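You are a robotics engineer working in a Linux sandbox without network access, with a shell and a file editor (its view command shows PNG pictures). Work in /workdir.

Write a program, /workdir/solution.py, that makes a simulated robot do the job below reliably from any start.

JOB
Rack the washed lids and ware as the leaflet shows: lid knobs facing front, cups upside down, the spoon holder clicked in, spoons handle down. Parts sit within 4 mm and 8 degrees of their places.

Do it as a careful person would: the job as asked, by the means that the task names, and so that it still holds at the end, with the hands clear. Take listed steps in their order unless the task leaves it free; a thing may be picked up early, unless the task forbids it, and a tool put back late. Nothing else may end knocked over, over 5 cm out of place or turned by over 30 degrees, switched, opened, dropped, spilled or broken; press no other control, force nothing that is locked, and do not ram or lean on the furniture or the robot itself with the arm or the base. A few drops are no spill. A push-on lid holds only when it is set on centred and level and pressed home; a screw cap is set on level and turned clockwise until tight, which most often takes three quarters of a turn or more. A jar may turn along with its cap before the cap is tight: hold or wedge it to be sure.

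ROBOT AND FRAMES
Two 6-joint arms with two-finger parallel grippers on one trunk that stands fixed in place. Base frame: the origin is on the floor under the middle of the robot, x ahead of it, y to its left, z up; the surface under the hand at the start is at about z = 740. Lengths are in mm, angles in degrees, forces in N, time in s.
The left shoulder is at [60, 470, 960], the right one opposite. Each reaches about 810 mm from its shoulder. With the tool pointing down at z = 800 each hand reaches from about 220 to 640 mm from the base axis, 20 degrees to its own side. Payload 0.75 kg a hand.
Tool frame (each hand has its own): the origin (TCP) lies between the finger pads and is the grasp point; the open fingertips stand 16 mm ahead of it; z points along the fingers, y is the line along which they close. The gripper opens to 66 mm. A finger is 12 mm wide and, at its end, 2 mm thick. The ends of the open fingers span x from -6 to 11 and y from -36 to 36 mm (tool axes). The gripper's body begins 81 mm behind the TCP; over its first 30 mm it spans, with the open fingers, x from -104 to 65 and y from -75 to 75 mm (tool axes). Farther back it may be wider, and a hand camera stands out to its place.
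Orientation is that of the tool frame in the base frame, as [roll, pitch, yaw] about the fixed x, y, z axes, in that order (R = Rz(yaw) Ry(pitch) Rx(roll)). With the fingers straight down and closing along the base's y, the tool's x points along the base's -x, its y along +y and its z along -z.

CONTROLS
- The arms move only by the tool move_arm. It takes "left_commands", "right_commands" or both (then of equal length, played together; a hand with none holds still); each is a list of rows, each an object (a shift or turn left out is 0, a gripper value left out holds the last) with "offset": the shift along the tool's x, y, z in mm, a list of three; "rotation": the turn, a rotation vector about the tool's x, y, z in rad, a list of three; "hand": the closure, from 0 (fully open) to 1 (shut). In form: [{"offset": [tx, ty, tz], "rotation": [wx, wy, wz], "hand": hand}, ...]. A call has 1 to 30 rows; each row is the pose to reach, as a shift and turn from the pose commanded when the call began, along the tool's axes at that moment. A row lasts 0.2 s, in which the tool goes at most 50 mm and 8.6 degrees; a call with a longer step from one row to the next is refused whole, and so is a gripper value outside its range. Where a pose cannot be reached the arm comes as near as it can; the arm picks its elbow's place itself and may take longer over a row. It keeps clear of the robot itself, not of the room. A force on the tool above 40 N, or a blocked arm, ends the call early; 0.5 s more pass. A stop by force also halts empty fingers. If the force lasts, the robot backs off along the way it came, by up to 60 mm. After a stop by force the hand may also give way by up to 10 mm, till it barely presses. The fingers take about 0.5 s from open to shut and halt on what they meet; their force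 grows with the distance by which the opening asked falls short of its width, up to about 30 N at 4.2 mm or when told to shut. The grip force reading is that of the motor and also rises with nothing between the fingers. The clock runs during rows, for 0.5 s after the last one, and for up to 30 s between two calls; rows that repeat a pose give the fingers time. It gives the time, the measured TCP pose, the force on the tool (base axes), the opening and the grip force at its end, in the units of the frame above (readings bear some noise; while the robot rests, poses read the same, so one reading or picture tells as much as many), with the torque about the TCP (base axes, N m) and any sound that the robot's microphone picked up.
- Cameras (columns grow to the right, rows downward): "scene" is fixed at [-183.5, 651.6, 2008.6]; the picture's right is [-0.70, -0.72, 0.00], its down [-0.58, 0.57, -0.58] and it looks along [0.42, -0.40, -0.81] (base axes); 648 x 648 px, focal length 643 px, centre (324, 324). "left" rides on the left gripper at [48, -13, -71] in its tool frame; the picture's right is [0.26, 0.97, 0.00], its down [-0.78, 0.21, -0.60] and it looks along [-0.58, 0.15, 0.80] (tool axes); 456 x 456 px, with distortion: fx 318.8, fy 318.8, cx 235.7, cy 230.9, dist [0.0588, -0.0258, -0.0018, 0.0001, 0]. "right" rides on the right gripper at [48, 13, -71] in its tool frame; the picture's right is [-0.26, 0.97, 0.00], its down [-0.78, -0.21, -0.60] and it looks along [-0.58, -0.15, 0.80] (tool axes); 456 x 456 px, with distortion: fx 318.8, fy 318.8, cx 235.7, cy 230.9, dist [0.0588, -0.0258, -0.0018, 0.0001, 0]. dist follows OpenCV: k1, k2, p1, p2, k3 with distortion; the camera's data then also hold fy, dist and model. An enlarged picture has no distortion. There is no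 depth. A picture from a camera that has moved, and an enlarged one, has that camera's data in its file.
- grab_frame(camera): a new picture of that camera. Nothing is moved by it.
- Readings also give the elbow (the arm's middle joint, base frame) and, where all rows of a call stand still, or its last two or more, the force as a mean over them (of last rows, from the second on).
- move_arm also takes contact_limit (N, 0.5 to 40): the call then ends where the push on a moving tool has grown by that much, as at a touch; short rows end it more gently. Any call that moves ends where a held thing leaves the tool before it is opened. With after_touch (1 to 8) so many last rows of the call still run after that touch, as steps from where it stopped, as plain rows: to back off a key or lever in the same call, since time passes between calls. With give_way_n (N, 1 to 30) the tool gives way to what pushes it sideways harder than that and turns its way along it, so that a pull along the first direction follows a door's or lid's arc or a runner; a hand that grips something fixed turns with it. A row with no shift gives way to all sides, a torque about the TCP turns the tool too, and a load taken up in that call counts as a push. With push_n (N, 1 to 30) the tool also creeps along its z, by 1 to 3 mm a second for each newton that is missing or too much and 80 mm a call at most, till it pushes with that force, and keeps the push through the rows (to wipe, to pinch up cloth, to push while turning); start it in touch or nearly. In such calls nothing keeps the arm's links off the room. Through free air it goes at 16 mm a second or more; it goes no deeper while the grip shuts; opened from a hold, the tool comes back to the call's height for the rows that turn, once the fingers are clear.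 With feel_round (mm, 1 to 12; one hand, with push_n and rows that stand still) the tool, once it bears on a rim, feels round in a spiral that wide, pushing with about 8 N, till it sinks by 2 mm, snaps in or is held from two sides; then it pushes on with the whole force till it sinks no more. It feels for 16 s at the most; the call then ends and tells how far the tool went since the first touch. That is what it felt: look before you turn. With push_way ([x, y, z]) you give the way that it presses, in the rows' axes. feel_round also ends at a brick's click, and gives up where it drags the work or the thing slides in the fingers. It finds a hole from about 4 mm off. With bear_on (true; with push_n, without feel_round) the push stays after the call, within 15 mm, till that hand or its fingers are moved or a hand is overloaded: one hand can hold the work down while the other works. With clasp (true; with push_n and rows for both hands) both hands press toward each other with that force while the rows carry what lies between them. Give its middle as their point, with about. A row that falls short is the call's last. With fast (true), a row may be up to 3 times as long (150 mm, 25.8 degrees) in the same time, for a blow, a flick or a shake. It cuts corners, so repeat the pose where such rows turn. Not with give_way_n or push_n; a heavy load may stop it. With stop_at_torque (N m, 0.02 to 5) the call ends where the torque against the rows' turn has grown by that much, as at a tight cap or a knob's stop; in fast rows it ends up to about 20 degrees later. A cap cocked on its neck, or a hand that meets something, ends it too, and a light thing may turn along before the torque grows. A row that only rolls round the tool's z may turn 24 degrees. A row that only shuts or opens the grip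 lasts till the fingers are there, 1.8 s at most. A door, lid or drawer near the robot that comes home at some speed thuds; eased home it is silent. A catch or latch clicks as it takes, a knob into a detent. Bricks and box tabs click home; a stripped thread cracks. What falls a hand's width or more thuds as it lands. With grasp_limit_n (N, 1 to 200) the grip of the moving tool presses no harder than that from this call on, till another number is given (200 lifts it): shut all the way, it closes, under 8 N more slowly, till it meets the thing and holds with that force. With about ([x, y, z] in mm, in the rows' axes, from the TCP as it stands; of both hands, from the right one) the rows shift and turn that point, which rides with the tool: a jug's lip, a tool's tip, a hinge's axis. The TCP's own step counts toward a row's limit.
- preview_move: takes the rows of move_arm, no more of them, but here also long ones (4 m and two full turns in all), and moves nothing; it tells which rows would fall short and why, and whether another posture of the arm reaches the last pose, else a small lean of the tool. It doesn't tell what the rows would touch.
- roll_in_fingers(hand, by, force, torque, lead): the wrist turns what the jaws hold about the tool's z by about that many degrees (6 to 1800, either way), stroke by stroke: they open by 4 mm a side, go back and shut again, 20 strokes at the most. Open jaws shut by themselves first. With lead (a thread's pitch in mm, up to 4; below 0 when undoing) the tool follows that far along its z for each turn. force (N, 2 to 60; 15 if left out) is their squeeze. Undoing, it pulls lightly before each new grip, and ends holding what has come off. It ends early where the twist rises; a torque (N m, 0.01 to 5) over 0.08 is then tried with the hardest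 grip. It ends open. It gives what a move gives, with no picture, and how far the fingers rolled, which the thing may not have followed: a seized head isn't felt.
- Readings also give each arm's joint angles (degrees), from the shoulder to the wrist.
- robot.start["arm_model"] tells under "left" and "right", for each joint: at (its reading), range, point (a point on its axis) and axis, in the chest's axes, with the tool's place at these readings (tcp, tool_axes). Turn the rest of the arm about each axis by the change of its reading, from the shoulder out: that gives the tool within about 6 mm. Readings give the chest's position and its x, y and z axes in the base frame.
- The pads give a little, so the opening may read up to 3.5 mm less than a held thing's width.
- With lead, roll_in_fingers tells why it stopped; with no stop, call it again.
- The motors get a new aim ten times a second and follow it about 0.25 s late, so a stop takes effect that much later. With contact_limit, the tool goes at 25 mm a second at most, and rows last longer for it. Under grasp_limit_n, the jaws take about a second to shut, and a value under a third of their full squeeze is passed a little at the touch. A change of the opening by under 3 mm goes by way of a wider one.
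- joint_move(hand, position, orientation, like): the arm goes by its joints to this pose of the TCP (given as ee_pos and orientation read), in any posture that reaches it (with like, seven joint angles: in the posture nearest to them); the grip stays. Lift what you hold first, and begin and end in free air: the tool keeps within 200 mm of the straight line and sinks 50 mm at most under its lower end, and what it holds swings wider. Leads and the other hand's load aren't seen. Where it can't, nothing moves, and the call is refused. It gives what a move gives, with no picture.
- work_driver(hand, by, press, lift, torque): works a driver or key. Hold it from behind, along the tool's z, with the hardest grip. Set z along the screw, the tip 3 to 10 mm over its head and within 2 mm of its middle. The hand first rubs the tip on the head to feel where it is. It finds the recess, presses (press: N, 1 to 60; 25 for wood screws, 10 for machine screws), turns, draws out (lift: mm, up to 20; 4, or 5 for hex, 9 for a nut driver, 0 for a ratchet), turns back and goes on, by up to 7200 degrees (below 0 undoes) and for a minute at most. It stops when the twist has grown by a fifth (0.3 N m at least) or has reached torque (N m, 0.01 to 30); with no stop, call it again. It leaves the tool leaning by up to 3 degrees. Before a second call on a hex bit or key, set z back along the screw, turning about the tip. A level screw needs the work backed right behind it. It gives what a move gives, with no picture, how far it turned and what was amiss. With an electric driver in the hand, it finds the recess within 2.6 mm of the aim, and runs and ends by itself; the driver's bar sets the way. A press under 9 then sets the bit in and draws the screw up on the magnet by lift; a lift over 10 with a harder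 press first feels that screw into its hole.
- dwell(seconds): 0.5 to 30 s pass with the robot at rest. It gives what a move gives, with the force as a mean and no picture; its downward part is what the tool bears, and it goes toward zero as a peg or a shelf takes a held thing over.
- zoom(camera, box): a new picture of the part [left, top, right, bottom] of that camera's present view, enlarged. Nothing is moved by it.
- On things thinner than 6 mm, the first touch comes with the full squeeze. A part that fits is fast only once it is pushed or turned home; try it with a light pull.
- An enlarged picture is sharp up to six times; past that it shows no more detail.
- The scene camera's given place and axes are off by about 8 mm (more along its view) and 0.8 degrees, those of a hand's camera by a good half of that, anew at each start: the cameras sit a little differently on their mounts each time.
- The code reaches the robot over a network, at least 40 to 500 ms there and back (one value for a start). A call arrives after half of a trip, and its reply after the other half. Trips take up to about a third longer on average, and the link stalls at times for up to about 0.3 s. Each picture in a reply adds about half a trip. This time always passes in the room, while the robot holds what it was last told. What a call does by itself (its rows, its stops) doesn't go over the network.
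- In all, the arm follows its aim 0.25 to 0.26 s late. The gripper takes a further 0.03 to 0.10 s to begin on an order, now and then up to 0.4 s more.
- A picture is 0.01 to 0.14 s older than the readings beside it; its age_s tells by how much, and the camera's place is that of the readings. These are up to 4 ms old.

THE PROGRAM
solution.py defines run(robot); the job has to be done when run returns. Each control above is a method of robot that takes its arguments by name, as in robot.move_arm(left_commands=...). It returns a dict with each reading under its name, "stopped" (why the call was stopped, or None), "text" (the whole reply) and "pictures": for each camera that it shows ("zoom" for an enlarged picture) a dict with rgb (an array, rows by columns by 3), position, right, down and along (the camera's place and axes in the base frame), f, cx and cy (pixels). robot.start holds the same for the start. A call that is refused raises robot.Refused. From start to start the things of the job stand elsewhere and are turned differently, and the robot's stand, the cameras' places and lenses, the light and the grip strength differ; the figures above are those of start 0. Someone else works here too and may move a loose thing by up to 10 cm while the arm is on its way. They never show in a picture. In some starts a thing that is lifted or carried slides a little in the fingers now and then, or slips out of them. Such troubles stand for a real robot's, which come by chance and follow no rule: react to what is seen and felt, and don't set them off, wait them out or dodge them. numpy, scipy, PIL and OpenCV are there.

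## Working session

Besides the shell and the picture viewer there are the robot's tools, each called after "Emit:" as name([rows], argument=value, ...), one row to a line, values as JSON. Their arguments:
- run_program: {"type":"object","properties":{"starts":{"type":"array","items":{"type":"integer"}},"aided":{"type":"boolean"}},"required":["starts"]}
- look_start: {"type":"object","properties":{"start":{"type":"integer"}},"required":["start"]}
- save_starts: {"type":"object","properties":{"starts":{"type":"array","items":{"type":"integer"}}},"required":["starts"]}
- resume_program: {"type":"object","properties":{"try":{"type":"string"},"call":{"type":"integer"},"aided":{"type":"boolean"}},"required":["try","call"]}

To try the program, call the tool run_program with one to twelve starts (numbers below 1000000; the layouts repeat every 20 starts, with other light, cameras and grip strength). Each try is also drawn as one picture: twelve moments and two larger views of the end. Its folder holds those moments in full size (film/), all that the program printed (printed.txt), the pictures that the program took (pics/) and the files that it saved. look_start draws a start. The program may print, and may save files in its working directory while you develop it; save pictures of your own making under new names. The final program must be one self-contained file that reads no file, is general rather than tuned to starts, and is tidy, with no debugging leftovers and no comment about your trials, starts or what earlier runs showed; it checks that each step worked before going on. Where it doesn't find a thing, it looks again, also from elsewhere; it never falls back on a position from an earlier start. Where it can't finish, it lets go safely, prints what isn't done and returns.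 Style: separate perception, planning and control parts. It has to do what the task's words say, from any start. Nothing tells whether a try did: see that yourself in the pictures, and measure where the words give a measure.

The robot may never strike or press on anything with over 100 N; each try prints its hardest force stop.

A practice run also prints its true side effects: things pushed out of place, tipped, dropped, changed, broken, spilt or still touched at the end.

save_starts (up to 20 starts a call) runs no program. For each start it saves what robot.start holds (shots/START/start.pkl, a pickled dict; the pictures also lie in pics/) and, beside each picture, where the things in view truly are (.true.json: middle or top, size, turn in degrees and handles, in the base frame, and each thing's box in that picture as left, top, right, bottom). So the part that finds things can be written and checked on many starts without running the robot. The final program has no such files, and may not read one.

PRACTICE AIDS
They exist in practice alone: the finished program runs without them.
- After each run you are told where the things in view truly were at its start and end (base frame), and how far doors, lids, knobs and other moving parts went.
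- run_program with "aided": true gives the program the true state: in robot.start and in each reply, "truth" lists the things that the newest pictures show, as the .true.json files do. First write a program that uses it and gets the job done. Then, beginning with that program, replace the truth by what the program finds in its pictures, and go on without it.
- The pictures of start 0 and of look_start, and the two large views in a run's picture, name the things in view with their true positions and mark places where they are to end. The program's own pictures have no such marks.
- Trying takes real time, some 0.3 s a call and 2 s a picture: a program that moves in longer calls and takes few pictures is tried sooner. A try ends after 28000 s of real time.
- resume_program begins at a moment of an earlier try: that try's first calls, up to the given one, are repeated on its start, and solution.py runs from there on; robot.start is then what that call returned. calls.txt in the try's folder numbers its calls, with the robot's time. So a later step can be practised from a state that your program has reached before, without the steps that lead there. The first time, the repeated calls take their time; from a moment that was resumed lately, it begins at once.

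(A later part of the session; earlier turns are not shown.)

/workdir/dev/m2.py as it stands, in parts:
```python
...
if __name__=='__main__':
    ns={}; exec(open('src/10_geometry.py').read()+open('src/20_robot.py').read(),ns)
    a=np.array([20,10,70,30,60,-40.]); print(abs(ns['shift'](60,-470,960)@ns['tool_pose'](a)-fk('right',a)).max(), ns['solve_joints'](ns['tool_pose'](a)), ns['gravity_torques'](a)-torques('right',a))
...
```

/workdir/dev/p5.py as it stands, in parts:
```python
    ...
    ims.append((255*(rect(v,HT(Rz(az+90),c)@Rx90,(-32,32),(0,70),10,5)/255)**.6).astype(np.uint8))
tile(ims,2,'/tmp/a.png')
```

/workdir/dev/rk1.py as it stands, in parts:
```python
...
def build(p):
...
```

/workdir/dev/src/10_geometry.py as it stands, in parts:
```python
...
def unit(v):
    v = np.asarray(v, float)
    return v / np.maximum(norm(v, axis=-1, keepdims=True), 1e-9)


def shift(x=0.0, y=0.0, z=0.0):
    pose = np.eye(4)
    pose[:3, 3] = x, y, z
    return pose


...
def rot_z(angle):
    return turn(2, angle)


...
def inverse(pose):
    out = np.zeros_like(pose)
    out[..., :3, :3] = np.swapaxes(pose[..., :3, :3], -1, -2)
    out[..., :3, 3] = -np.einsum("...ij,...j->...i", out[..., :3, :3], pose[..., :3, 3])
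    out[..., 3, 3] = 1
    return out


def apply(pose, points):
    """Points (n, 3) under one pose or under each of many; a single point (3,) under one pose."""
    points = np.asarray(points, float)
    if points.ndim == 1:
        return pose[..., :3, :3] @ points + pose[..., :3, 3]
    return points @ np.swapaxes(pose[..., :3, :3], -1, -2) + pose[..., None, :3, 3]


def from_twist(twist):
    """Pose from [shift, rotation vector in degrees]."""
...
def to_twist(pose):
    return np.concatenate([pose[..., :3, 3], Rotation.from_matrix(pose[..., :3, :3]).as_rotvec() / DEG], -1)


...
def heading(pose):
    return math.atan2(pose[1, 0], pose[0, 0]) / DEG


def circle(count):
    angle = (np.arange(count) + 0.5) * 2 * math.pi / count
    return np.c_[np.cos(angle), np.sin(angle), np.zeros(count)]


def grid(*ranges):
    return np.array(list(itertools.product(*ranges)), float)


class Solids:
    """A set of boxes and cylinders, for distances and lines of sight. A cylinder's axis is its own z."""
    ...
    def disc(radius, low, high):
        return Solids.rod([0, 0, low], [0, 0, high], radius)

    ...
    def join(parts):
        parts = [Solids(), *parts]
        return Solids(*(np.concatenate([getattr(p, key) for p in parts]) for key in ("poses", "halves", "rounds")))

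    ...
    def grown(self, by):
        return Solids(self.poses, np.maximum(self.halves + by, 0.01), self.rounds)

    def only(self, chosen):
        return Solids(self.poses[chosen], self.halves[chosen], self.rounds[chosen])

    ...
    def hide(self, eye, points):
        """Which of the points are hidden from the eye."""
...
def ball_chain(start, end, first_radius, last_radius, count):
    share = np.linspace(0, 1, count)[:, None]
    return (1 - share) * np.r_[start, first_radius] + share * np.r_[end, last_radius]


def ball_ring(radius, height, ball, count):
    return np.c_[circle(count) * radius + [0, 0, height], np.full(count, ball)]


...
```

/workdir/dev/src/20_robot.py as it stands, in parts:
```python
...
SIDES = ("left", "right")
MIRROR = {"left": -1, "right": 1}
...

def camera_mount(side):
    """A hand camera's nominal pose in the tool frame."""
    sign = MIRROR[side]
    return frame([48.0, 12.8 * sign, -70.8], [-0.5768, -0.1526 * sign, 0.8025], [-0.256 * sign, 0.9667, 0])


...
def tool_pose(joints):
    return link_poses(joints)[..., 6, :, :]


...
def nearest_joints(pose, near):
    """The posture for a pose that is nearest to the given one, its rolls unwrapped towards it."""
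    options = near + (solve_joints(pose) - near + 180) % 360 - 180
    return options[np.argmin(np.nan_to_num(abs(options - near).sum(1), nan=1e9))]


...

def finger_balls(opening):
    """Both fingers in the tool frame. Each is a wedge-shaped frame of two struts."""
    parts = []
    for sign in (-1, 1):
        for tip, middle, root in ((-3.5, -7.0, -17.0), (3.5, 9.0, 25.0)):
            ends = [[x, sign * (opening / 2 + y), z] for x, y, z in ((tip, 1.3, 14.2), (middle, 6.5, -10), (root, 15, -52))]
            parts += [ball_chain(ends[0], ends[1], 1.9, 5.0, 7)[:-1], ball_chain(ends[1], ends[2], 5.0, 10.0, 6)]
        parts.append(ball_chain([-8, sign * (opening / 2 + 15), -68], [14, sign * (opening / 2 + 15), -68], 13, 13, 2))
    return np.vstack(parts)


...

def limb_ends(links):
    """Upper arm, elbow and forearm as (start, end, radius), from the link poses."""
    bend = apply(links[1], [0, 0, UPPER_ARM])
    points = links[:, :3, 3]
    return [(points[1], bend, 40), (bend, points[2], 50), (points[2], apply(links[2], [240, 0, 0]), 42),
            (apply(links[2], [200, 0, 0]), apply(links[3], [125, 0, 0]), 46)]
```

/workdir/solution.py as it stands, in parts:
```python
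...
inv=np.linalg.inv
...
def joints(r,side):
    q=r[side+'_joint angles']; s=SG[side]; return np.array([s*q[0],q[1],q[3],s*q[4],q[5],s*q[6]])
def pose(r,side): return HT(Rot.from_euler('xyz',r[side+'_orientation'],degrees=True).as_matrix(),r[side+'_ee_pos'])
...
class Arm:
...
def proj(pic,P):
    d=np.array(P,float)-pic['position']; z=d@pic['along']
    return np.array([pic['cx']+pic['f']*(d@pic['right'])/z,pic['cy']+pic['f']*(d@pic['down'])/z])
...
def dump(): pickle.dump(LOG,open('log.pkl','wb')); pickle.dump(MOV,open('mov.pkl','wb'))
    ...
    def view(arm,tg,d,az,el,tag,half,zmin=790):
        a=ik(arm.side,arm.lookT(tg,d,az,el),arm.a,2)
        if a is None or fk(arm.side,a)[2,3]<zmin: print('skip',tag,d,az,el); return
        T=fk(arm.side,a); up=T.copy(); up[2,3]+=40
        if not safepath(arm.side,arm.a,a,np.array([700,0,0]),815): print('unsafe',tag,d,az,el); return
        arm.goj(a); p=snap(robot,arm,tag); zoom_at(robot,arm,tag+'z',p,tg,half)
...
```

```bash
cd /workdir/dev/src; python3 - <<'E'
s=open('20_robot.py').read()
s=s.replace("[48.0, 12.8 * sign, -70.8], [-0.5768, -0.1526 * sign, 0.8025], [-0.256 * sign, 0.9667, 0]","[48.0, 12.7 * sign, -70.7], [-0.5767, -0.1528 * sign, 0.8026], [-0.2561 * sign, 0.9666, 0]")
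a=s.index("def finger_balls"); b=s.index("def limb_ends")
s=s[:a]+'''def finger_struts(opening):
    """Each finger is a wedge-shaped frame of two struts. Gives their tips, middles and roots in the tool frame."""
    return [np.array([[tip, sign * (opening / 2 + 1.3), 14.0], [middle, sign * (opening / 2 + 7), -10],
                      [root, sign * (opening / 2 + 16), -52]])
            for sign in (-1, 1) for tip, middle, root in ((-1.0, -7.0, -18.0), (6.0, 12.0, 26.0))]


def finger_balls(opening):
    parts = []
    for tip, middle, root in finger_struts(opening):
        parts += [ball_chain(tip, middle, 2.0, 5.5, 7)[:-1], ball_chain(middle, root, 5.5, 10.0, 6)]
    side = opening / 2 + 15
    return np.vstack(parts + [np.c_[grid([-10, 16], [-side, side], [-68]), np.full(4, 13)]])


def hand_balls(side):
    """The gripper without its fingers: rail, motor, bracket and camera."""
    return np.vstack([np.c_[grid([-10, 14], np.linspace(-60, 60, 7), [-92]), np.full(14, 19)],
                      np.c_[grid([-21, 25], [-69, 69], [-83, -101]), np.full(8, 9)],
                      ball_chain([0, 0, -120], [0, 0, -200], 35, 36, 4), [[-48, 0, -120, 20]],
                      np.c_[grid([-91, -72], [-9, 9], [-110, -126]), np.full(8, 18)],
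                      ball_chain([32, 13 * MIRROR[side], -85], [55, 13 * MIRROR[side], -81], 10, 14, 2)])


def hand_solids(opening):
    """The gripper as something that blocks the view, in the tool frame."""
    parts = [Solids.box([-28, -76, -108], [32, 76, -76]), Solids.box([-108, -23, -140], [-40, 23, -95]),
             Solids.rod([0, 0, -108], [0, 0, -200], 35)]
    for tip, middle, root in finger_struts(opening):
        parts += [Solids.rod(tip + 3 * EZ, (tip + middle) / 2, 4.5), Solids.rod((tip + middle) / 2, middle, 7),
                  Solids.rod(middle, (middle + root) / 2, 9.5), Solids.rod((middle + root) / 2, root - 12 * EZ, 12)]
    return Solids.join(parts)


'''+s[b:]
open('20_robot.py','w').write(s)
E
cat > 30_things.py <<'E'


# ======================================================================================================================
# Measures of the things. A thing's frame has z up and its origin in the middle of its foot; a spoon's lies in its middle.
# ======================================================================================================================

class Shape:
    """What a thing looks like and what room it takes.

    lines:  samples of its edges: point, tangent, the normals of the two faces, whether it shows as a crease, and shade
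            (1 where the thing is lighter than what lies beside it, -1 where darker, 0 where that is not known).
    flanks: its cones, whose outline depends on the eye: start, end, both radii, number of samples and shade.
    solids and balls: its bulk at rest and when carried; core: what of it hides its own edges.
    """

    def __init__(self, parts, solids, balls=None, core=None):
        self.lines = np.vstack([lines for lines, _ in parts])
        self.flanks = [flank for _, flanks in parts for flank in flanks]
        self.solids, self.balls, self.core = solids, balls, core or Solids()

    def edges(self, eye):
        """Points, tangents, outward directions and shades of the edges that an eye in the shape's frame sees."""
        lines = self.lines
        first, second = (((eye - lines[:, :3]) * lines[:, k:k + 3]).sum(1) > 0 for k in (6, 9))
        lines = lines[(first != second) | (first & (lines[:, 12] > 0))]
        rows = [np.c_[lines[:, :6], lines[:, 9:12] + lines[:, 6:9] * (1 - lines[:, 12:13]), lines[:, 13]]]
        for start, end, low, high, count, shade in self.flanks:
            axis, length = unit(end - start), norm(end - start)
            level = (eye - start) @ axis
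            toward = eye - start - level * axis
            cosine = (low + (high - low) * level / length) / max(norm(toward), 1e-6)
            for sign in (-1, 1) if abs(cosine) < 0.95 else ():
                out = cosine * unit(toward) + sign * math.sqrt(1 - cosine ** 2) * np.cross(axis, unit(toward))
                foot, head = start + low * out, end + high * out
                points = foot + ((np.arange(count) + 0.5) / count)[:, None] * (head - foot)
                rows.append(np.c_[points, np.tile(np.r_[unit(head - foot), out, shade], (count, 1))])
        rows = np.vstack(rows)
        rows = rows[~self.core.hide(eye, rows[:, :3] + 0.5 * rows[:, 6:9] + 2 * unit(eye - rows[:, :3]))]
        return rows[:, :3], rows[:, 3:6], rows[:, 6:9], rows[:, 9]


def edge_samples(points, tangents, first, second, crease, shade):
    return np.column_stack([np.broadcast_to(v, np.shape(points)) for v in (points, tangents, first, second)]
                           + [np.full(len(points), float(v)) for v in (crease, shade)])


def lathe(profile, creases=(), shade=0, centre=(0, 0, 0), density=1.0):
    """The edges of a turned body. Its profile of (radius, height) runs upward on the outside."""
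    profile, centre = np.array(profile, float), np.array(centre, float)
    steps = np.diff(profile, axis=0)
    normals = unit(steps[:, ::-1] * [1, -1])
    lines = [np.zeros((0, 14))]
    for i in range(1, len(profile) - 1):
        if i in creases or steps[i] @ normals[i - 1] < 0:
            out = circle(int(density * np.clip(1.5 * profile[i, 0], 24, 96)))
            first, second = (out * n[0] + EZ * n[1] for n in normals[i - 1:i + 1])
            lines.append(edge_samples(centre + out * profile[i, 0] + EZ * profile[i, 1], np.cross(EZ, out), first, second,
                                      i in creases, shade))
    flanks = [(centre + EZ * a[1], centre + EZ * b[1], a[0], b[0], int(density * (b[1] - a[1]) / 5), shade)
              for a, b in zip(profile, profile[1:]) if b[1] - a[1] > 20 and b[1] - a[1] > abs(b[0] - a[0])]
    return np.vstack(lines), flanks


def flat_outline(corners, spacing, shade=0, both_sides=False):
    """The edges of an upward face, whose corners run anticlockwise."""
    corners, lines = np.array(corners, float), []
    for a, b in zip(corners, np.roll(corners, -1, 0)):
        count = max(1, round(norm(b - a) / spacing))
        points, out = a + ((np.arange(count) + 0.5) / count)[:, None] * (b - a), np.cross(unit(b - a), EZ)
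        lines.append(edge_samples(points, unit(b - a), EZ, -EZ if both_sides else out, True, shade))
    return np.vstack(lines), []


def box_top(corner, opposite, spacing, shade=0):
    (x0, y0, _), (x1, y1, z) = np.minimum(corner, opposite), np.maximum(corner, opposite)
    return flat_outline([[x0, y0, z], [x1, y0, z], [x1, y1, z], [x0, y1, z]], spacing, shade)


# The rack's x points to the back and its y to the left; its origin lies on the counter under its middle.
RACK_FLOOR, RAIL_TOP, RAIL_SPREAD, SLOT_Y, BAR_THICKNESS = 14.0, 26.5, 35.0, 87.0, 6.0
SLOTS = [(111.8, 30.0, 77.0, 30.8, 92.7), (49.8, 21.0, 75.0, 30.6, 90.6),  # x, distance of the two bars,
         (-15.2, 21.0, 63.0, 29.3, 77.4), (-80.3, 21.0, 51.0, 27.5, 63.7)]  # half length, top of bars, top of posts
TALL_PEGS = [(51.7, -53.2), (51.7, -139.3), (-28.3, -139.3)]
SHORT_PEGS = [(-103.3, -53.3), (-103.3, -139.8)]
SEAT = np.array([115.8, -99.2, 0.0])
SEAT_TOP = 22.7


def make_rack():
    boxes, rods = [], []
    for x, spacing, half, bar, post in SLOTS:
        for u in (x - spacing / 2, x + spacing / 2):
            boxes.append(([u - BAR_THICKNESS / 2, SLOT_Y - half, 6], [u + BAR_THICKNESS / 2, SLOT_Y + half, bar]))
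            rods += [([u, SLOT_Y + v, bar - 8], [u, SLOT_Y + v, post], 3.05, 10) for v in (-half, half)]
    boxes += [([-110, SLOT_Y + v - 2, 6], [131, SLOT_Y + v + 2, RAIL_TOP]) for v in (-RAIL_SPREAD, RAIL_SPREAD)]
    for end in (-1, 1):
        boxes.append((SEAT + [-17.8, end * 71.25, 6], SEAT + [17.8, end * 74.85, SEAT_TOP]))
        boxes += [(SEAT + [u * 14.2, end * 49.8, 6], SEAT + [u * 17.8, end * 71.25, SEAT_TOP]) for u in (-1, 1)]
    for pegs, foot, shoulder, level, top, count in ((TALL_PEGS, 16.0, 10.8, 59.2, 67.0, 8), (SHORT_PEGS, 17.7, 13.8, 28.0, 35.4, 3)):
        for (x, y), way in itertools.product(pegs, (EX, EY, -EX, -EY)):
            rods.append(([x, y, 15] + foot * way, [x, y, level] + shoulder * way, 2.5, count))
            rods.append(([x, y, top] + way, [x, y, top] + 7 * way, 2.5, 2))
    parts = [box_top(a, b, 6, 1) for a, b in boxes]
    parts.append((np.zeros((0, 14)), [(np.array(a, float), np.array(b, float), r, r, count, 1) for a, b, r, count in rods]))
    wires = Solids.join([Solids.box(a, b) for a, b in boxes] + [Solids.rod(a, b, r) for a, b, r, _ in rods])
    walls = Solids.join([Solids.box([-150, -190, 0], [150, 190, RACK_FLOOR])]
                        + [Solids.box([s * 141, -190, 0], [s * 150, 190, 36]) for s in (-1, 1)]
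                        + [Solids.box([-150, s * 181, 0], [150, s * 190, 36]) for s in (-1, 1)])
    return Shape(parts, wires + walls, core=wires + walls.grown(-1).only(slice(1, None)))


def make_lid(radius, height):
    rim = [(radius - 12, 3), (radius - 1, 3.2), (radius, 5), (radius - 1, 7), (radius - 12, 9)]
    knob = [(r, height - d) for r, d in ((10.3, 14), (18.5, 10.5), (20.5, 8), (20.5, 4.5), (18.5, 2.3), (10, 0.6), (0, 0))]
    head = Solids.disc(20.5, height - 12, height) + Solids.disc(11, 20, height - 12) + Solids.disc(16.5, 10, height - 24)
    dome = Solids.disc(radius, 3, 8) + Solids.disc(radius - 13, 0, 12) + Solids.disc(0.55 * radius, 8, height - 33)
    balls = np.vstack([ball_ring(radius - 3, 5, 3, 64), ball_ring(radius - 16, 6, 6, 36), ball_ring(0.45 * radius, 11, 9, 12),
                       ball_ring(14, height - 6, 6.5, 10), [[0, 0, height - 24, 14]]])
    return Shape([lathe(rim), lathe(knob, shade=-1, density=2)], head + dome, balls, (head + dome).grown(-2.2))


def make_cup(mouth, shoulder, top, height):
    """A tumbler or a bowl, upside down."""
    levels = np.linspace(0, height, round(height / 12) + 1)
    radii = np.interp(levels, [0, height - 2.6], [mouth, shoulder])
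    solids = Solids.join(Solids.disc((r0 + r1) / 2, z0, z1) for r0, r1, z0, z1 in zip(radii, radii[1:], levels, levels[1:]))
    balls = np.vstack([ball_ring(r - 4, np.clip(z, 4, height - 4), 4, 18) for r, z in zip(radii, levels)])
    profile = [(0, 0), (mouth, 0), (shoulder, height - 2.6), (top, height), (0, height)]
    return Shape([lathe(profile, creases=(2, 3), density=1.5)], solids, balls)


def make_plate():
    profile = [(0, 0), (85.5, 0), (88, 15.7), (84.8, 15.9), (82.3, 2.5), (0, 2.5)]
    wall = Solids.join(Solids.box([83, -10, 0], [88, 10, 16]).moved(rot_z(a)) for a in range(0, 360, 12))
    balls = np.vstack([ball_ring(82.5, 3, 3, 64), ball_ring(85, 13, 3, 64), ball_ring(60, 4, 4, 24), ball_ring(30, 4, 4, 12)])
    lines, _ = lathe(profile, creases=(2, 3, 4))
    floor = (abs(lines[:, 2] - 2.5) < 0.1)
    lines[floor, 6:12] = np.tile(unit(lines[floor, 6:9] + 0.5 * EZ), 2)
    return Shape([(lines, [])], Solids.disc(85, 0, 2.5) + wall, balls, Solids.disc(84, 0.5, 2))


TUBES = (-54.0, -18.0, 18.0, 54.0)
HOLDER_HEIGHT, HOLDER_BASE = 66.0, 8.0


def make_holder():
    tube = [(12.6, HOLDER_BASE + 2), (12.6, 65), (11, HOLDER_HEIGHT), (7.75, 62.4), (7.75, 60)]
    parts = [lathe(tube, creases=(1, 3), centre=(x, 0, 0)) for x in TUBES]
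    for lines, _ in parts:
        lines[:, 6:12] = np.tile(unit(lines[:, 6:9] + lines[:, 9:12] + 3 * EZ), 2)
    foot = [[-70.3, -13.4], [70.3, -13.4], [70.3, 13.4], [-70.3, 13.4]]
    lower, _ = flat_outline(np.c_[foot, np.full(4, 0.5)], 5)
    lower[:, 6:9], lower[:, 12] = -EZ, 0
    parts += [flat_outline(np.c_[foot, np.full(4, HOLDER_BASE - 0.4)], 5), (lower, [])]
    tubes = Solids.join(Solids.rod([x, 0, 0], [x, 0, HOLDER_HEIGHT], 12.6) for x in TUBES)
    rest = Solids.box([-70.5, -13.5, 0], [70.5, 13.5, HOLDER_BASE]) + Solids.box([-54, -2, 0], [54, 2, 62])
    balls = np.vstack([np.c_[grid(TUBES, [0], [20, 37, 54]), np.full(12, 12.6)],
                       np.c_[grid(np.linspace(-66.5, 66.5, 12), [-9.5, 9.5], [4]), np.full(24, 4)]])
    return Shape(parts, tubes + rest, balls, (tubes.moved(shift(z=-4)) + rest).grown(-0.5))


SPOON_HALF = 70.5


def make_spoon():
    handle = [(29, 3.2), (0, 4.3), (-67, 4.3), (-SPOON_HALF, 1.2)]
    angles = np.radians(np.linspace(-158, 158, 32))
    bowl = np.c_[50 + 20.5 * np.cos(angles), 13.3 * np.sin(angles)]
    corners = np.vstack([handle, np.array(handle[::-1]) * [1, -1], bowl])
    solids = Solids.box([-SPOON_HALF, -4.3, -1], [30, 4.3, 1]) + Solids.rod([45, 0, -3], [45, 0, 3], 13.3) \
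        + Solids.rod([58, 0, -3], [58, 0, 3], 12.3)
    balls = np.vstack([np.c_[grid(np.linspace(-68.5, 28, 17), [-2.3, 2.3], [0]), np.full(34, 2)],
                       np.c_[(bowl[::2] - [50, 0]) * 0.82 + [50, 0], np.zeros(16), np.full(16, 3)]])
    return Shape([flat_outline(np.c_[corners, np.zeros(len(corners))], 3.5, both_sides=True)], solids, balls)


RACK = make_rack()
LID_SIZES = {"large lid": (86.0, 54.2), "medium lid": (74.0, 51.8), "small lid": (62.0, 49.4)}
CUP_SIZES = {"tumbler": (31.0, 23.25, 20.0, 85.0), "bowl": (29.0, 24.9, 22.0, 34.0)}
SHAPES = {"plate": make_plate(), "holder": make_holder(), "spoon": make_spoon(),
          **{kind: make_lid(*size) for kind, size in LID_SIZES.items()},
          **{kind: make_cup(*size) for kind, size in CUP_SIZES.items()}}
COUNTER, TRAY, SPOON_REST = 740.0, 4.0, 14.0
E
cat > 40_perception.py <<'E'


# ======================================================================================================================
# Perception
# ======================================================================================================================

def camera_pose(picture):
    left, _, right = np.linalg.svd(np.c_[picture["right"], picture["down"], picture["along"]])
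    pose = shift(*picture["position"])
    pose[:3, :3] = left @ right
    return pose


def sample(image, pixels):
    """The image's values at pixels of any array shape; zero outside it."""
    flat = np.reshape(pixels, (-1, 2)).astype(np.float32)
    padded = np.pad(flat, ((0, -len(flat) % 1024), (0, 0))).reshape(-1, 1024, 2)
    values = cv2.remap(image, padded, None, cv2.INTER_LINEAR)
    return values.reshape(-1, *image.shape[2:])[:len(flat)].reshape(pixels.shape[:-1] + image.shape[2:])


def gradients(image, smoothing):
    smooth = cv2.GaussianBlur(image, (0, 0), smoothing)
    return cv2.Sobel(smooth, cv2.CV_32F, 1, 0, scale=1 / 8), cv2.Sobel(smooth, cv2.CV_32F, 0, 1, scale=1 / 8)


def edge_field(gx, gy, faint):
    """Each pixel's edge as a vector at twice its angle, whose length tends to 1 for edges stronger than faint."""
    field = np.dstack([(gx * gx - gy * gy).sum(2), 2 * (gx * gy).sum(2)])
    return field / ((gx * gx + gy * gy).sum(2, keepdims=True) + np.float32(faint ** 2))


def doubled(normals):
    return np.stack([normals[..., 0] ** 2 - normals[..., 1] ** 2, 2 * normals[..., 0] * normals[..., 1]], -1)


class View:
    """A picture, the true pose of its camera and the parts of the robot that stood in the way."""

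    def __init__(self, picture, pose, blockers):
        self.rgb = np.asarray(picture["rgb"], np.float32)[..., :3]
        self.pose, self.blockers = pose, blockers
        self.focal, self.centre = picture["f"], np.array([picture["cx"], picture["cy"]]) - 0.5
        self.lens = picture.get("dist")
        self.gx, self.gy = gradients(self.rgb, 0.8)
        self.faint = 1.0 + 2.5 * np.percentile(norm(np.dstack([self.gx, self.gy])[::3, ::3], axis=2), 30)
        self.fields = {}

    @property
    def eye(self):
        return self.pose[:3, 3]

    def project(self, points):
        local = (points - self.eye) @ self.pose[:3, :3]
        flat = local[..., :2] / np.maximum(local[..., 2:], 1.0)
        if self.lens is not None:
            k1, k2, p1, p2, _ = self.lens
            x, y = flat[..., 0], flat[..., 1]
            square = np.minimum(x * x + y * y, 1.6)
            gain = 1 + k1 * square + k2 * square ** 2
            flat = np.stack([x * gain + 2 * p1 * x * y + p2 * (square + 2 * x * x),
                             y * gain + 2 * p2 * x * y + p1 * (square + 2 * y * y)], -1)
        return flat * self.focal + self.centre

    def sees(self, points, others=Solids()):
        pixels = self.project(points)
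        seen = ((pixels > 3) & (pixels < np.array(self.rgb.shape[1::-1]) - 4)).all(1)
        seen &= (points - self.eye) @ self.pose[:3, 2] > 20
        near = points[seen] + 1.5 * unit(self.eye - points[seen])
        seen[seen] = ~(self.blockers + others).hide(self.eye, near)
        return seen

    def field(self, blur):
        """The edge field, blurred by so many pixels but kept at its height."""
        blur = 2 ** (round(2 * math.log2(max(blur, 0.7))) / 2)
        if blur not in self.fields:
            self.fields[blur] = cv2.GaussianBlur(edge_field(self.gx, self.gy, 1.5 * self.faint), (0, 0), blur) * math.hypot(1, blur / 1.5)
        return self.fields[blur]


class Outline:
    """The edges of a shape that one view should show when the shape is near a pose."""

    def __init__(self, shape, pose, view, others):
        self.view = view
        points, tangents, outward, shades = shape.edges(apply(inverse(pose), view.eye))
        seen = view.sees(apply(pose, points), others)
        self.share = seen.sum() / max(len(seen), 1)
        self.points, self.tangents = points[seen], tangents[seen]
        pixels, normals = self.trace(pose)
        self.shades = shades[seen] * np.sign(((view.project(apply(pose, self.points + 0.1 * outward[seen])) - pixels) * normals).sum(1))
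        self.scale = view.focal / np.median(norm(apply(pose, self.points) - view.eye, axis=1)) if seen.any() else 1.0

    def __len__(self):
        return len(self.points)

    def trace(self, poses, every=1):
        points, tangents = self.points[::every], self.tangents[::every]
        pixels = self.view.project(apply(poses, points))
        along = self.view.project(apply(poses, points + 0.1 * tangents)) - pixels
        return pixels, unit(along[..., ::-1] * [1, -1])

    def scores(self, poses, blur):
        """How well the picture's edges agree with the shape at each pose, with a leeway of blur millimetres."""
        pixels, normals = self.trace(poses, 1 + len(self) // 160)
        return (sample(self.view.field(blur * self.scale), pixels) * doubled(normals)).sum(2).mean(1)

    def match(self, pose, reach):
        """The picture's edge beside each point: where it is, its normal, how far off it is, and whether there is one."""
        pixels, normals = self.trace(pose)
        steps = np.arange(-reach - 0.5, reach + 0.6, 0.5)
        spots = pixels[:, None] + steps[:, None] * normals[:, None]
        gx, gy = sample(self.view.gx, spots), sample(self.view.gy, spots)
        nx, ny = normals[:, 0, None, None], normals[:, 1, None, None]
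        across = gx * nx + gy * ny
        strength = norm(across, axis=2)
        middle = strength[:, 1:-1]
        peaks = (middle >= strength[:, :-2]) & (middle > strength[:, 2:]) & (middle > self.view.faint)
        peaks &= ((strength > 1.7 * norm(gx * ny - gy * nx, axis=2)) & (across.sum(2) * self.shades[:, None] <= 0))[:, 1:-1]
        merit = peaks * np.sqrt(middle) * np.exp(-(steps[1:-1] / reach) ** 2)
        rows, best = np.arange(len(self)), merit.argmax(1) + 1
        before, at, after = (strength[rows, best + k] for k in (-1, 0, 1))
        offsets = steps[best] + 0.25 * (before - after) / np.minimum(before - 2 * at + after, -1e-6)
        found = merit.max(1) > 0
        offsets = np.where(found, offsets, 0)
        return pixels + offsets[:, None] * normals, normals, offsets, found


class Fit:
    """The pose near a guess at which a shape's edges lie best on those in some views.

    The guess may be off by spread (three shifts, three turns) in the frame pivot. support is the share of the edges in
    view that were found, seen how much of the shape was in view, summed over the views, and covariance is in the pivot's axes.
    """

    def __init__(self, shape, guess, spread, views, others=Solids(), pivot=None, search=True):
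        self.shape, self.guess, self.views, self.others = shape, guess, views, others
        self.spread = np.maximum(np.array(spread, float), 1e-3)
        self.pivot = guess if pivot is None else pivot
        self.twist, self.covariance = np.zeros(6), np.diag(self.spread ** 2)
        self.support = self.seen = 0.0
        if search:
            self.search()
        self.refine((2.5, 2.0, 1.2, 0.9) if search else (5.0, 4.0, 3.0, 2.0, 1.5, 1.0))
        self.pose = self.pose_at(self.twist)

    def pose_at(self, twists):
        return self.pivot @ from_twist(twists) @ inverse(self.pivot) @ self.guess

    def outlines(self):
        outlines = [Outline(self.shape, self.pose_at(self.twist), view, self.others) for view in self.views]
        return [outline for outline in outlines if len(outline) >= 12]

    def search(self):
        """Tries many poses, keeps the best and scatters new ones ever closer round them."""
        random = np.random.default_rng(0)
        twists = random.normal(size=(1500, 6)) * self.spread * random.choice([0.5, 1.0, 1.6], (1500, 1))
        for blur, scatter in ((2.4, 0.35), (1.4, 0.2), (0.8, 0.1), (0.5, 0.0)):
            poses, outlines = self.pose_at(twists), self.outlines()
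            scores = -0.01 * np.log1p((twists / self.spread) ** 2).sum(1)
            for outline in outlines:
                scores += outline.scores(poses, blur) * outline.share / sum(o.share for o in outlines)
            best = twists[np.argsort(-scores)[:25]]
            self.twist = best[0]
            steps = random.normal(size=(750, 6)) * np.minimum(self.spread, 8) * scatter * random.choice([0.4, 1.0], (750, 1))
            twists = np.vstack([best, np.repeat(best, 30, 0) + steps])

    def refine(self, reaches):
        for reach in reaches:
            outlines = self.outlines()
            reach_of = [reach * max(1.5, 0.8 * o.scale) for o in outlines]
            matches = [o.match(self.pose_at(self.twist), pixels) for o, pixels in zip(outlines, reach_of)]
            for _ in range(2):
                poses = self.pose_at(self.twist + np.vstack([np.zeros(6), 0.01 * np.eye(6)]))
                information, pull = np.diag(self.spread ** -2), self.twist / self.spread ** 2
                for outline, leeway, (targets, normals, _, found) in zip(outlines, reach_of, matches):
                    errors = ((outline.view.project(apply(poses, outline.points)) - targets) * normals).sum(2)[:, found]
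                    slopes = (errors[1:] - errors[0]) / 0.01
                    weights = 1 / (1 + (errors[0] / (0.35 * leeway)) ** 2) / max(1.2, 0.8 * outline.scale) ** 2
                    information, pull = information + (slopes * weights) @ slopes.T, pull + (slopes * weights) @ errors[0]
                self.covariance = np.linalg.inv(information)
                self.twist = self.twist - self.covariance @ pull
        self.seen = sum(outline.share for outline in outlines)
        self.supports = [found.mean() for _, _, _, found in matches]
        self.support = sum(o.share * s for o, s in zip(outlines, self.supports)) / max(self.seen, 1e-6)


def align_rack(guess, view, window, rolls, depths=(0,)):
    """Swings a guess about the camera, by up to window degrees, till the rack's white wires lie on those in the picture."""
    outline = Outline(RACK, guess, view, Solids())
    margin, size = int(view.focal * math.tan(window * DEG)), view.rgb.shape[:2]
    best = (0.0, guess)
    if len(outline) < 100:
        return best
    light = np.log(view.rgb.mean(2) + 20)
    slopes = [np.pad(g, margin) for g in gradients(light, max(1.0, 1.2 * outline.scale))]
    for roll, depth in itertools.product(rolls, depths):
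        moved = shift(z=depth) @ rot_z(roll)
        pixels, normals = outline.trace(view.pose @ moved @ inverse(view.pose) @ guess)
        columns, rows = np.clip(np.round(pixels).astype(int), 0, np.array(size[::-1]) - 1).T
        scores = 0
        for k in (0, 1):
            template = np.zeros(size, np.float32)
            np.add.at(template, (rows, columns), -normals[:, k] * outline.shades)
            scores = scores + cv2.matchTemplate(slopes[k], template, cv2.TM_CCORR)
        row, column = np.unravel_index(scores.argmax(), scores.shape)
        if scores[row, column] > best[0]:
            middle = np.r_[(pixels.mean(0) - view.centre) / view.focal, 1]
            swing = np.cross(unit(middle), unit(middle + np.array([column - margin, row - margin, 0]) / view.focal))
            best = (scores[row, column], view.pose @ from_twist(np.r_[0, 0, 0, swing / DEG]) @ moved @ inverse(view.pose) @ guess)
    return best


def sight_rack(guess, view, window, others=Solids()):
    """The rack's pose as one view shows it, from a guess that may be off by window degrees as seen from the camera."""
    if window > 0.4:
        rolls = np.arange(-int(0.4 * window), int(0.4 * window) + 1) * 2.0
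        guess = align_rack(guess, view, window, rolls, (-14, 0, 14) if window > 5 else (0,))[1]
    return Fit(RACK, guess, [15, 15, 15, 3, 3, 3], [view], others, pivot=view.pose, search=False)


class Calibration:
    """Where the arms, their cameras and the rack truly are, worked out from how the hand cameras see the rack.

    The world frame is the base frame, set level and with z = 0 on the counter. The unknowns are the rack's place, the
    trunk's height and lean, and for each arm the seat of its shoulder, the offsets of its joints and the seat of its camera.
    """

    ARM_SPREADS = [1.2, 1.2, 1.2, 0.12, 0.12, 0.01] + [1.5, 1.5, 2.0, 3.5, 3.5, 3.5] + [4.0, 4.0, 4.0, 0.5, 0.5, 0.5]
    SPREADS = np.array([25.0, 25.0, 4.0] + [3.0, 0.3, 0.3] + 2 * ARM_SPREADS)

    def __init__(self):
        self.values, self.covariance = np.zeros(len(self.SPREADS)), np.diag(self.SPREADS ** 2)
        self.first_rack, self.sightings = np.eye(4), []
        self.scene_fix = np.eye(4)

    def _arm(self, side, values):
        values = self.values if values is None else values
        return values[..., 6 + 18 * SIDES.index(side):][..., :18], values

    def trunk(self, values=None):
        values = self.values if values is None else values
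        return shift(z=960 - COUNTER) @ from_twist(values[..., [3, 3, 3, 4, 5, 5]] * [0, 0, 1, 1, 1, 0]) @ shift(z=-960)

    def rack(self, values=None):
        values = self.values if values is None else values
        return self.first_rack @ from_twist(values[..., [0, 1, 1, 2, 2, 2]] * [1, 1, 0, 0, 0, 1])

    def shoulder(self, side, values=None):
        arm, values = self._arm(side, values)
        return self.trunk(values) @ shoulder_pose(side) @ from_twist(arm[..., :6])

    def offsets(self, side, values=None):
        return self._arm(side, values)[0][..., 6:12]

    def mount(self, side, values=None):
        return from_twist(self._arm(side, values)[0][..., 12:]) @ camera_mount(side)

    def camera(self, side, readings, values=None):
        return self.shoulder(side, values) @ tool_pose(readings + self.offsets(side, values)) @ self.mount(side, values)

    def _varied(self):
        return self.values + np.vstack([np.zeros(len(self.values)), np.diag(self.SPREADS) * 1e-3])

    def slopes(self, side, readings):
        """How the camera's pose against the rack changes with each unknown, in the camera's axes."""
        values = self._varied()
        poses = inverse(self.rack(values)) @ self.camera(side, readings, values)
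        return to_twist(inverse(poses[0]) @ poses[1:]).T / (self.SPREADS * 1e-3)

    def doubt(self, side, readings):
        """By how many degrees the rack may lie off its expected place in the picture."""
        slopes = self.slopes(side, readings)
        spreads = np.sqrt(np.diag(slopes @ self.covariance @ slopes.T))
        return norm(spreads[:2]) / 330 / DEG + spreads[3:].max()

    def add(self, side, readings, camera_in_rack, covariance):
        self.sightings.append((side, readings, camera_in_rack, covariance + np.diag([0.3] * 3 + [0.05] * 3) ** 2))
        for step in range(5):
            information, pull = np.diag(self.SPREADS ** -2), self.values / self.SPREADS ** 2
            self.misfits = []
            for side, readings, seen, noise in self.sightings:
                error = to_twist(inverse(seen) @ inverse(self.rack()) @ self.camera(side, readings))
                weight = np.linalg.inv(noise)
                self.misfits.append(math.sqrt(error @ weight @ error))
                weight = weight / (1 + (self.misfits[-1] / 5) ** 2 if step > 1 else 1)
                slopes = self.slopes(side, readings)
                information, pull = information + slopes.T @ weight @ slopes, pull + slopes.T @ weight @ error
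            self.covariance = np.linalg.inv(information)
            self.values = self.values - self.covariance @ pull
E
python3 - <<'E'
s=open('20_robot.py').read()
s=s.replace('''def camera_mount(side):''','''def shoulder_pose(side):
    return shift(60, -470 * MIRROR[side], 960)


def camera_mount(side):''')
open('20_robot.py','w').write(s)
E
cd ..; cat > build.sh <<'E'
#!/bin/bash
# build.sh [extra files]: sources (+ development files) -> solution.py
cd /workdir/dev; cat src/*.py > lib.py; cat lib.py "$@" > ../solution.py; python3 -c "import ast;ast.parse(open('/workdir/solution.py').read())"
E
chmod +x build.sh; cat src/*.py > lib.py
cat > dv.py <<'E'
from lib import *
import pickle, json, time, sys, glob
from PIL import Image
np.set_printoptions(precision=2,suppress=True,linewidth=200)
def tile(ims,nc,out='/tmp/a.png'):
    h=max(i.shape[0] for i in ims); w=max(i.shape[1] for i in ims)
    W=np.zeros((h*((len(ims)+nc-1)//nc),w*nc,3),np.uint8)
    for k,i in enumerate(ims): W[h*(k//nc):h*(k//nc)+i.shape[0],w*(k%nc):w*(k%nc)+i.shape[1]]=i
    Image.fromarray(W).save(out)
def show(view,items,size=456,crop=None,label='',gamma=.75,others=Solids()):
    """items: (shape,pose); crop: margin factor round the first item"""
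    pts=[]
    for shape,pose in items:
        o=Outline(shape,pose,view,others)
        if len(o): pts.append((o.trace(pose)[0],o.match(pose,.9*max(1.5,.8*o.scale))[3]))
    n=view.rgb.shape[0]; c=np.array([n/2,n/2]); h=n/2
    if crop and pts: lo,hi=pts[0][0].min(0),pts[0][0].max(0); c=(lo+hi)/2; h=min(max((hi-lo).max()/2*crop,20),n/2); c=np.clip(c,h,n-h)
    s=size/2/h; sg=-1 if view.pose[2,1]>0 else 1; s*=sg; M=np.array([[s,0,size/2-s*c[0]],[0,s,size/2-s*c[1]]])
    im=cv2.warpAffine((255*(view.rgb/255)**gamma).astype(np.uint8),M,(size,size),flags=cv2.INTER_CUBIC)
    for u,f in pts:
        for q,ok in zip(u@M[:,:2].T+M[:,2],f): cv2.circle(im,tuple(np.round(q*16).astype(int)),14,(0,255,0) if ok else (255,0,0),-1,cv2.LINE_AA,4)
    cv2.putText(im,label,(2,12),0,.45,(255,255,0),1,cv2.LINE_AA); return im
def rd(r,side):
    q=r[side+'_joint angles']; s=MIRROR[side]; return np.array([s*q[0],q[1],q[3],s*q[4],q[5],s*q[6]])
def pic_joints(pic,side,near): return nearest_joints(inverse(shoulder_pose(side))@camera_pose(pic)@inverse(camera_mount(side)),near)
E
cat > t1.py <<'E'
from dv import *
st=int(sys.argv[1]); L=pickle.load(open(f'/workdir/runs/005_start{st}/log.pkl','rb'))
tr={t['name']:t for t in json.load(open(f'/workdir/shots/{st}/pics/000_scene.true.json'))['things']}['draining rack']
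C=Calibration(); C.first_rack=shift(tr['centre'][0]+15,tr['centre'][1]-20,0)@rot_z(tr['yaw']+92); ims=[]
for side in('right','left'):
    ls=[l for l in L if l['cam']==side and l['tag']=='cal']
    for l in ls[::3]:
        t0=time.time(); q=pic_joints(l['pic'],side,rd(l['state'],side)); cam=C.camera(side,q)
        v=View(l['pic'],cam,hand_solids(66).moved(cam@inverse(C.mount(side)))); d=C.doubt(side,q)
        f=sight_rack(C.rack(),v,min(2.5*d,14)); t1=time.time()
        if f.support>.6: C.add(side,q,inverse(f.pose)@cam,f.covariance)
        print(side,'doubt %.1f sup %.2f seen %.2f'%(d,f.support,f.seen),np.sqrt(np.diag(f.covariance)),'mis %.1f'%C.misfits[-1],'t %.1f %.1f'%(t1-t0,time.time()-t1),v.faint)
        ims.append(show(v,[(RACK,f.pose)]))
print(np.array(C.misfits)); print(C.values[:6],C.rack()[:2,3],heading(C.rack()),tr); print(C.values[6:].reshape(2,-1)); print(np.sqrt(np.diag(C.covariance))[6:24])
tile(ims[:6],3); pickle.dump(C,open(f'C{st}.pkl','wb'))
E
python3 t1.py 0
```

```text
right doubt 11.7 sup 0.77 seen 0.98 [0.62 0.73 0.26 0.11 0.1  0.06] mis 0.0 t 0.7 0.0 3.8143275
right doubt 0.8 sup 0.78 seen 0.70 [0.69 0.68 0.33 0.11 0.12 0.09] mis 0.2 t 0.2 0.0 3.1764438
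right doubt 1.0 sup 0.74 seen 0.74 [0.48 0.62 0.29 0.1  0.07 0.1 ] mis 0.5 t 0.2 0.0 3.0625675
right doubt 1.4 sup 0.72 seen 0.84 [0.88 0.95 0.55 0.13 0.11 0.12] mis 0.5 t 0.2 0.0 2.573537
right doubt 0.2 sup 0.75 seen 0.96 [0.95 1.07 0.56 0.14 0.14 0.08] mis 1.1 t 0.2 0.0 3.791611
right doubt 0.2 sup 0.81 seen 0.84 [0.34 0.46 0.18 0.09 0.07 0.06] mis 1.1 t 0.2 0.0 3.476466
right doubt 0.2 sup 0.85 seen 0.84 [0.64 0.54 0.19 0.09 0.1  0.07] mis 0.9 t 0.2 0.0 3.2561097
right doubt 0.2 sup 0.81 seen 0.57 [0.41 0.42 0.27 0.09 0.09 0.09] mis 1.0 t 0.2 0.0 3.1585963
right doubt 0.1 sup 0.77 seen 0.84 [0.55 0.58 0.27 0.08 0.09 0.1 ] mis 0.9 t 0.2 0.0 3.1052532
right doubt 0.2 sup 0.72 seen 0.71 [0.54 0.54 0.32 0.1  0.08 0.1 ] mis 1.6 t 0.2 0.0 3.2097437
left doubt 7.9 sup 0.72 seen 0.80 [1.27 1.37 0.53 0.16 0.14 0.11] mis 0.1 t 0.7 0.0 3.6089573
left doubt 4.1 sup 0.81 seen 0.70 [0.38 0.59 0.23 0.1  0.06 0.08] mis 0.1 t 0.5 0.0 4.262792
left doubt 1.0 sup 0.78 seen 0.72 [0.98 1.06 0.63 0.14 0.13 0.13] mis 0.6 t 0.2 0.0 4.857692
left doubt 0.3 sup 0.78 seen 0.82 [0.43 0.59 0.28 0.1  0.07 0.08] mis 1.4 t 0.2 0.0 4.398705
left doubt 0.2 sup 0.78 seen 0.59 [0.77 0.87 0.48 0.13 0.13 0.1 ] mis 1.0 t 0.2 0.0 4.24371
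left doubt 0.2 sup 0.77 seen 0.78 [1.04 1.45 0.5  0.17 0.13 0.11] mis 0.7 t 0.2 0.0 4.4196577
left doubt 0.3 sup 0.79 seen 0.78 [1.72 1.85 1.02 0.21 0.2  0.13] mis 0.7 t 0.2 0.0 4.4970593
left doubt 0.2 sup 0.85 seen 0.78 [0.55 0.87 0.37 0.12 0.08 0.07] mis 1.1 t 0.2 0.0 4.2860556
left doubt 0.2 sup 0.76 seen 0.88 [0.49 0.71 0.39 0.1  0.07 0.09] mis 0.6 t 0.2 0.1 4.3805194
left doubt 0.1 sup 0.82 seen 0.80 [0.7  0.93 0.33 0.14 0.11 0.07] mis 1.0 t 0.2 0.1 4.5337486
[0.38 0.54 1.54 1.49 1.42 1.   0.91 1.09 0.91 1.64 1.79 1.32 0.71 0.98 0.69 0.75 0.58 1.16 0.72 1.01]
[-19.92  24.49  -1.76   0.48   0.1    0.13] [457.82  65.42] 1.23639796122587 {'name': 'draining rack', 'centre': [464.0, 62.0, 786.0], 'size': [380.0, 300.0, 93.0], 'yaw': -89.0, 'tilt': 0, 'foot_top_z': [740.0, 833.0], 'box': [211, 261, 414, 385]}
[[ 0.08 -0.03  0.24 -0.01  0.02  0.    0.61  0.02 -0.09 -1.02  2.44  1.01 -2.01  0.34 -0.85  0.2   0.14  0.02]
 [-0.03 -0.03 -0.16 -0.01  0.    0.    0.37 -0.27  0.33 -0.2   0.28  0.79 -7.97 -5.4   5.79  0.07  0.03  0.02]]
[1.2  0.96 1.06 0.1  0.1  0.01 0.13 0.14 0.11 0.03 0.08 0.5  0.36 0.4  0.76 0.06 0.07 0.49]
```

View /tmp/a.png

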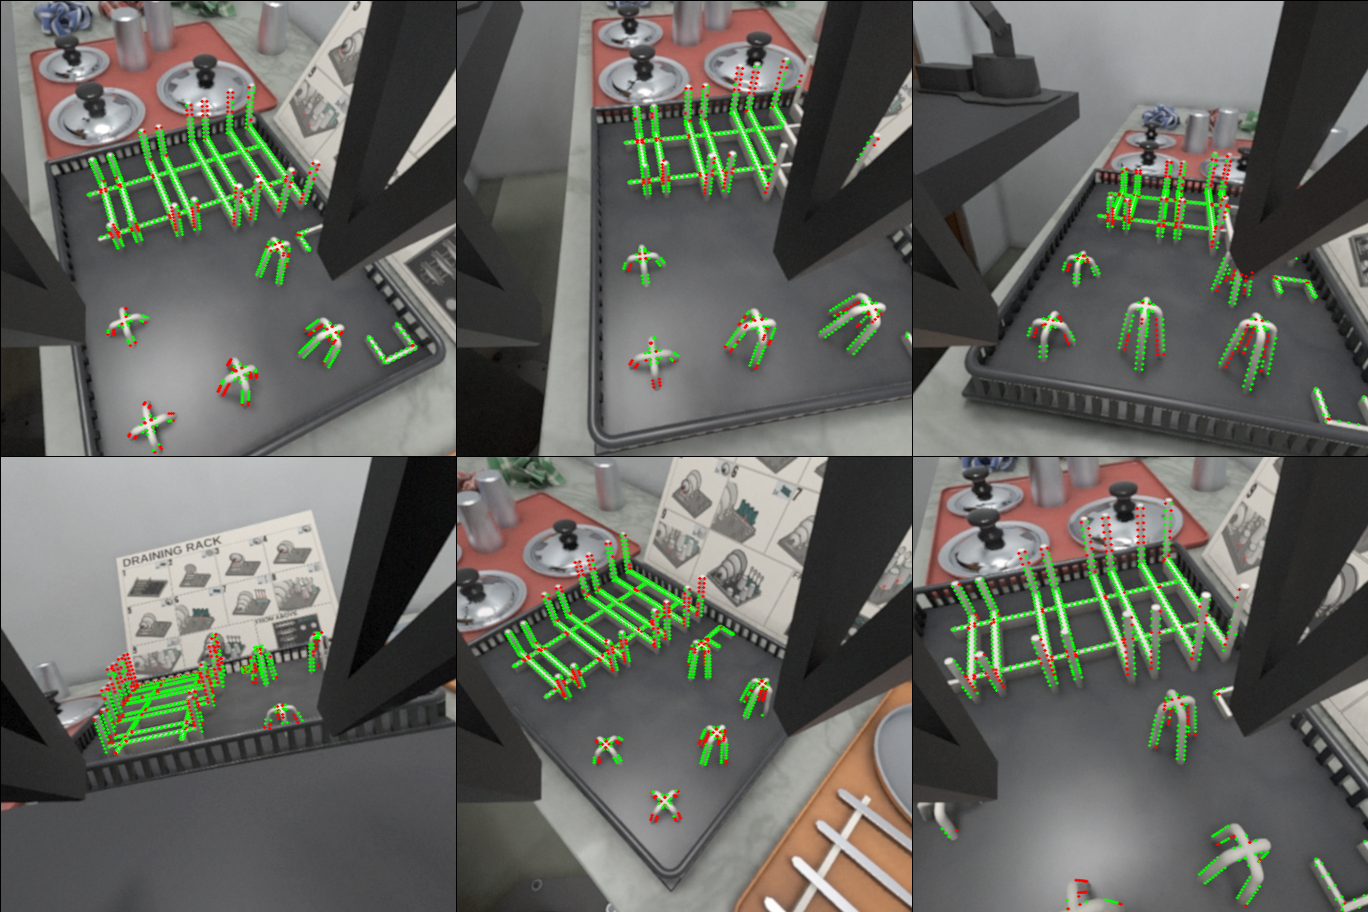

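```bash
cd /workdir/dev; python3 t1.py 2 | cut -c1-150 | tail -9;  python3 t1.py 15 | cut -c1-150 | tail -9
```

```text
left doubt 0.2 sup 0.19 seen 0.82 [1.14 1.08 0.46 0.22 0.24 0.11] mis 1.1 t 0.2 0.0 4.727722
left doubt 0.2 sup 0.84 seen 0.80 [0.86 1.12 0.36 0.16 0.13 0.08] mis 0.9 t 0.2 0.1 4.658462
left doubt 0.2 sup 0.82 seen 0.74 [1.   1.04 0.36 0.14 0.14 0.08] mis 0.9 t 0.2 0.1 4.321599
left doubt 0.2 sup 0.77 seen 0.99 [0.63 0.91 0.54 0.11 0.08 0.1 ] mis 1.3 t 0.2 0.1 4.4593387
[1.43 1.53 1.06 1.1  0.96 1.36 1.47 0.94 0.34 0.48 2.91 2.   1.19 0.7  1.35 1.18 1.01 1.05 1.3 ]
[-10.3   14.2   -2.96  -0.89   0.12   0.27] [525.7  39.2] -2.955465441626997 {'name': 'draining rack', 'centre': [521.0, 45.0, 786.0], 'size': [380.0,
[[-0.14 -0.18 -0.98  0.09 -0.02 -0.   -2.33  0.43 -1.42  3.74 -1.43 -0.49 -2.61 -2.63  4.03  0.41 -0.51 -0.01]
 [ 0.16  0.15  0.84  0.08  0.06 -0.   -1.56 -0.24 -0.09  1.46  1.8  -0.79  2.3  -2.81 -4.13  0.   -0.12 -0.02]]
[1.2  1.   1.09 0.1  0.1  0.01 0.13 0.16 0.12 0.03 0.07 0.5  0.29 0.38 0.77 0.05 0.06 0.49]
left doubt 0.2 sup 0.73 seen 0.59 [0.78 0.77 0.63 0.11 0.12 0.12] mis 1.7 t 0.2 0.1 5.5676703
left doubt 0.3 sup 0.83 seen 0.93 [0.6  0.84 0.43 0.12 0.08 0.09] mis 1.2 t 0.2 0.1 5.3294086
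left doubt 0.1 sup 0.78 seen 0.86 [0.46 0.59 0.37 0.1  0.08 0.08] mis 0.5 t 0.2 0.1 5.2646675
left doubt 0.2 sup 0.76 seen 0.96 [0.85 1.36 0.7  0.15 0.1  0.11] mis 1.3 t 0.2 0.1 5.332835
[0.72 0.9  1.94 0.73 0.74 0.58 1.79 0.72 0.82 0.86 1.45 1.34 1.04 0.92 0.71 2.58 1.54 1.19 0.51 1.28]
[-8.58 20.72 -2.54 -0.32  0.07  0.15] [ 513.64 -199.11] 2.463342780094783 {'name': 'draining rack', 'centre': [509.0, -199.0, 786.0], 'size': [380.0, 
[[ 0.   -0.54  0.24 -0.02  0.05 -0.   -0.49  0.01 -0.23  0.93 -1.47 -5.73 -2.46  5.1   5.23  0.17  0.03 -0.12]
 [ 0.02  0.5  -0.29 -0.01 -0.03  0.    0.22 -0.02 -0.08 -1.4  -0.93 -3.14 -3.47  2.2   2.53  0.58 -0.34 -0.06]]
[1.2  1.01 1.09 0.1  0.11 0.01 0.12 0.18 0.14 0.04 0.07 0.51 0.72 0.68 1.21 0.09 0.09 0.49]
```

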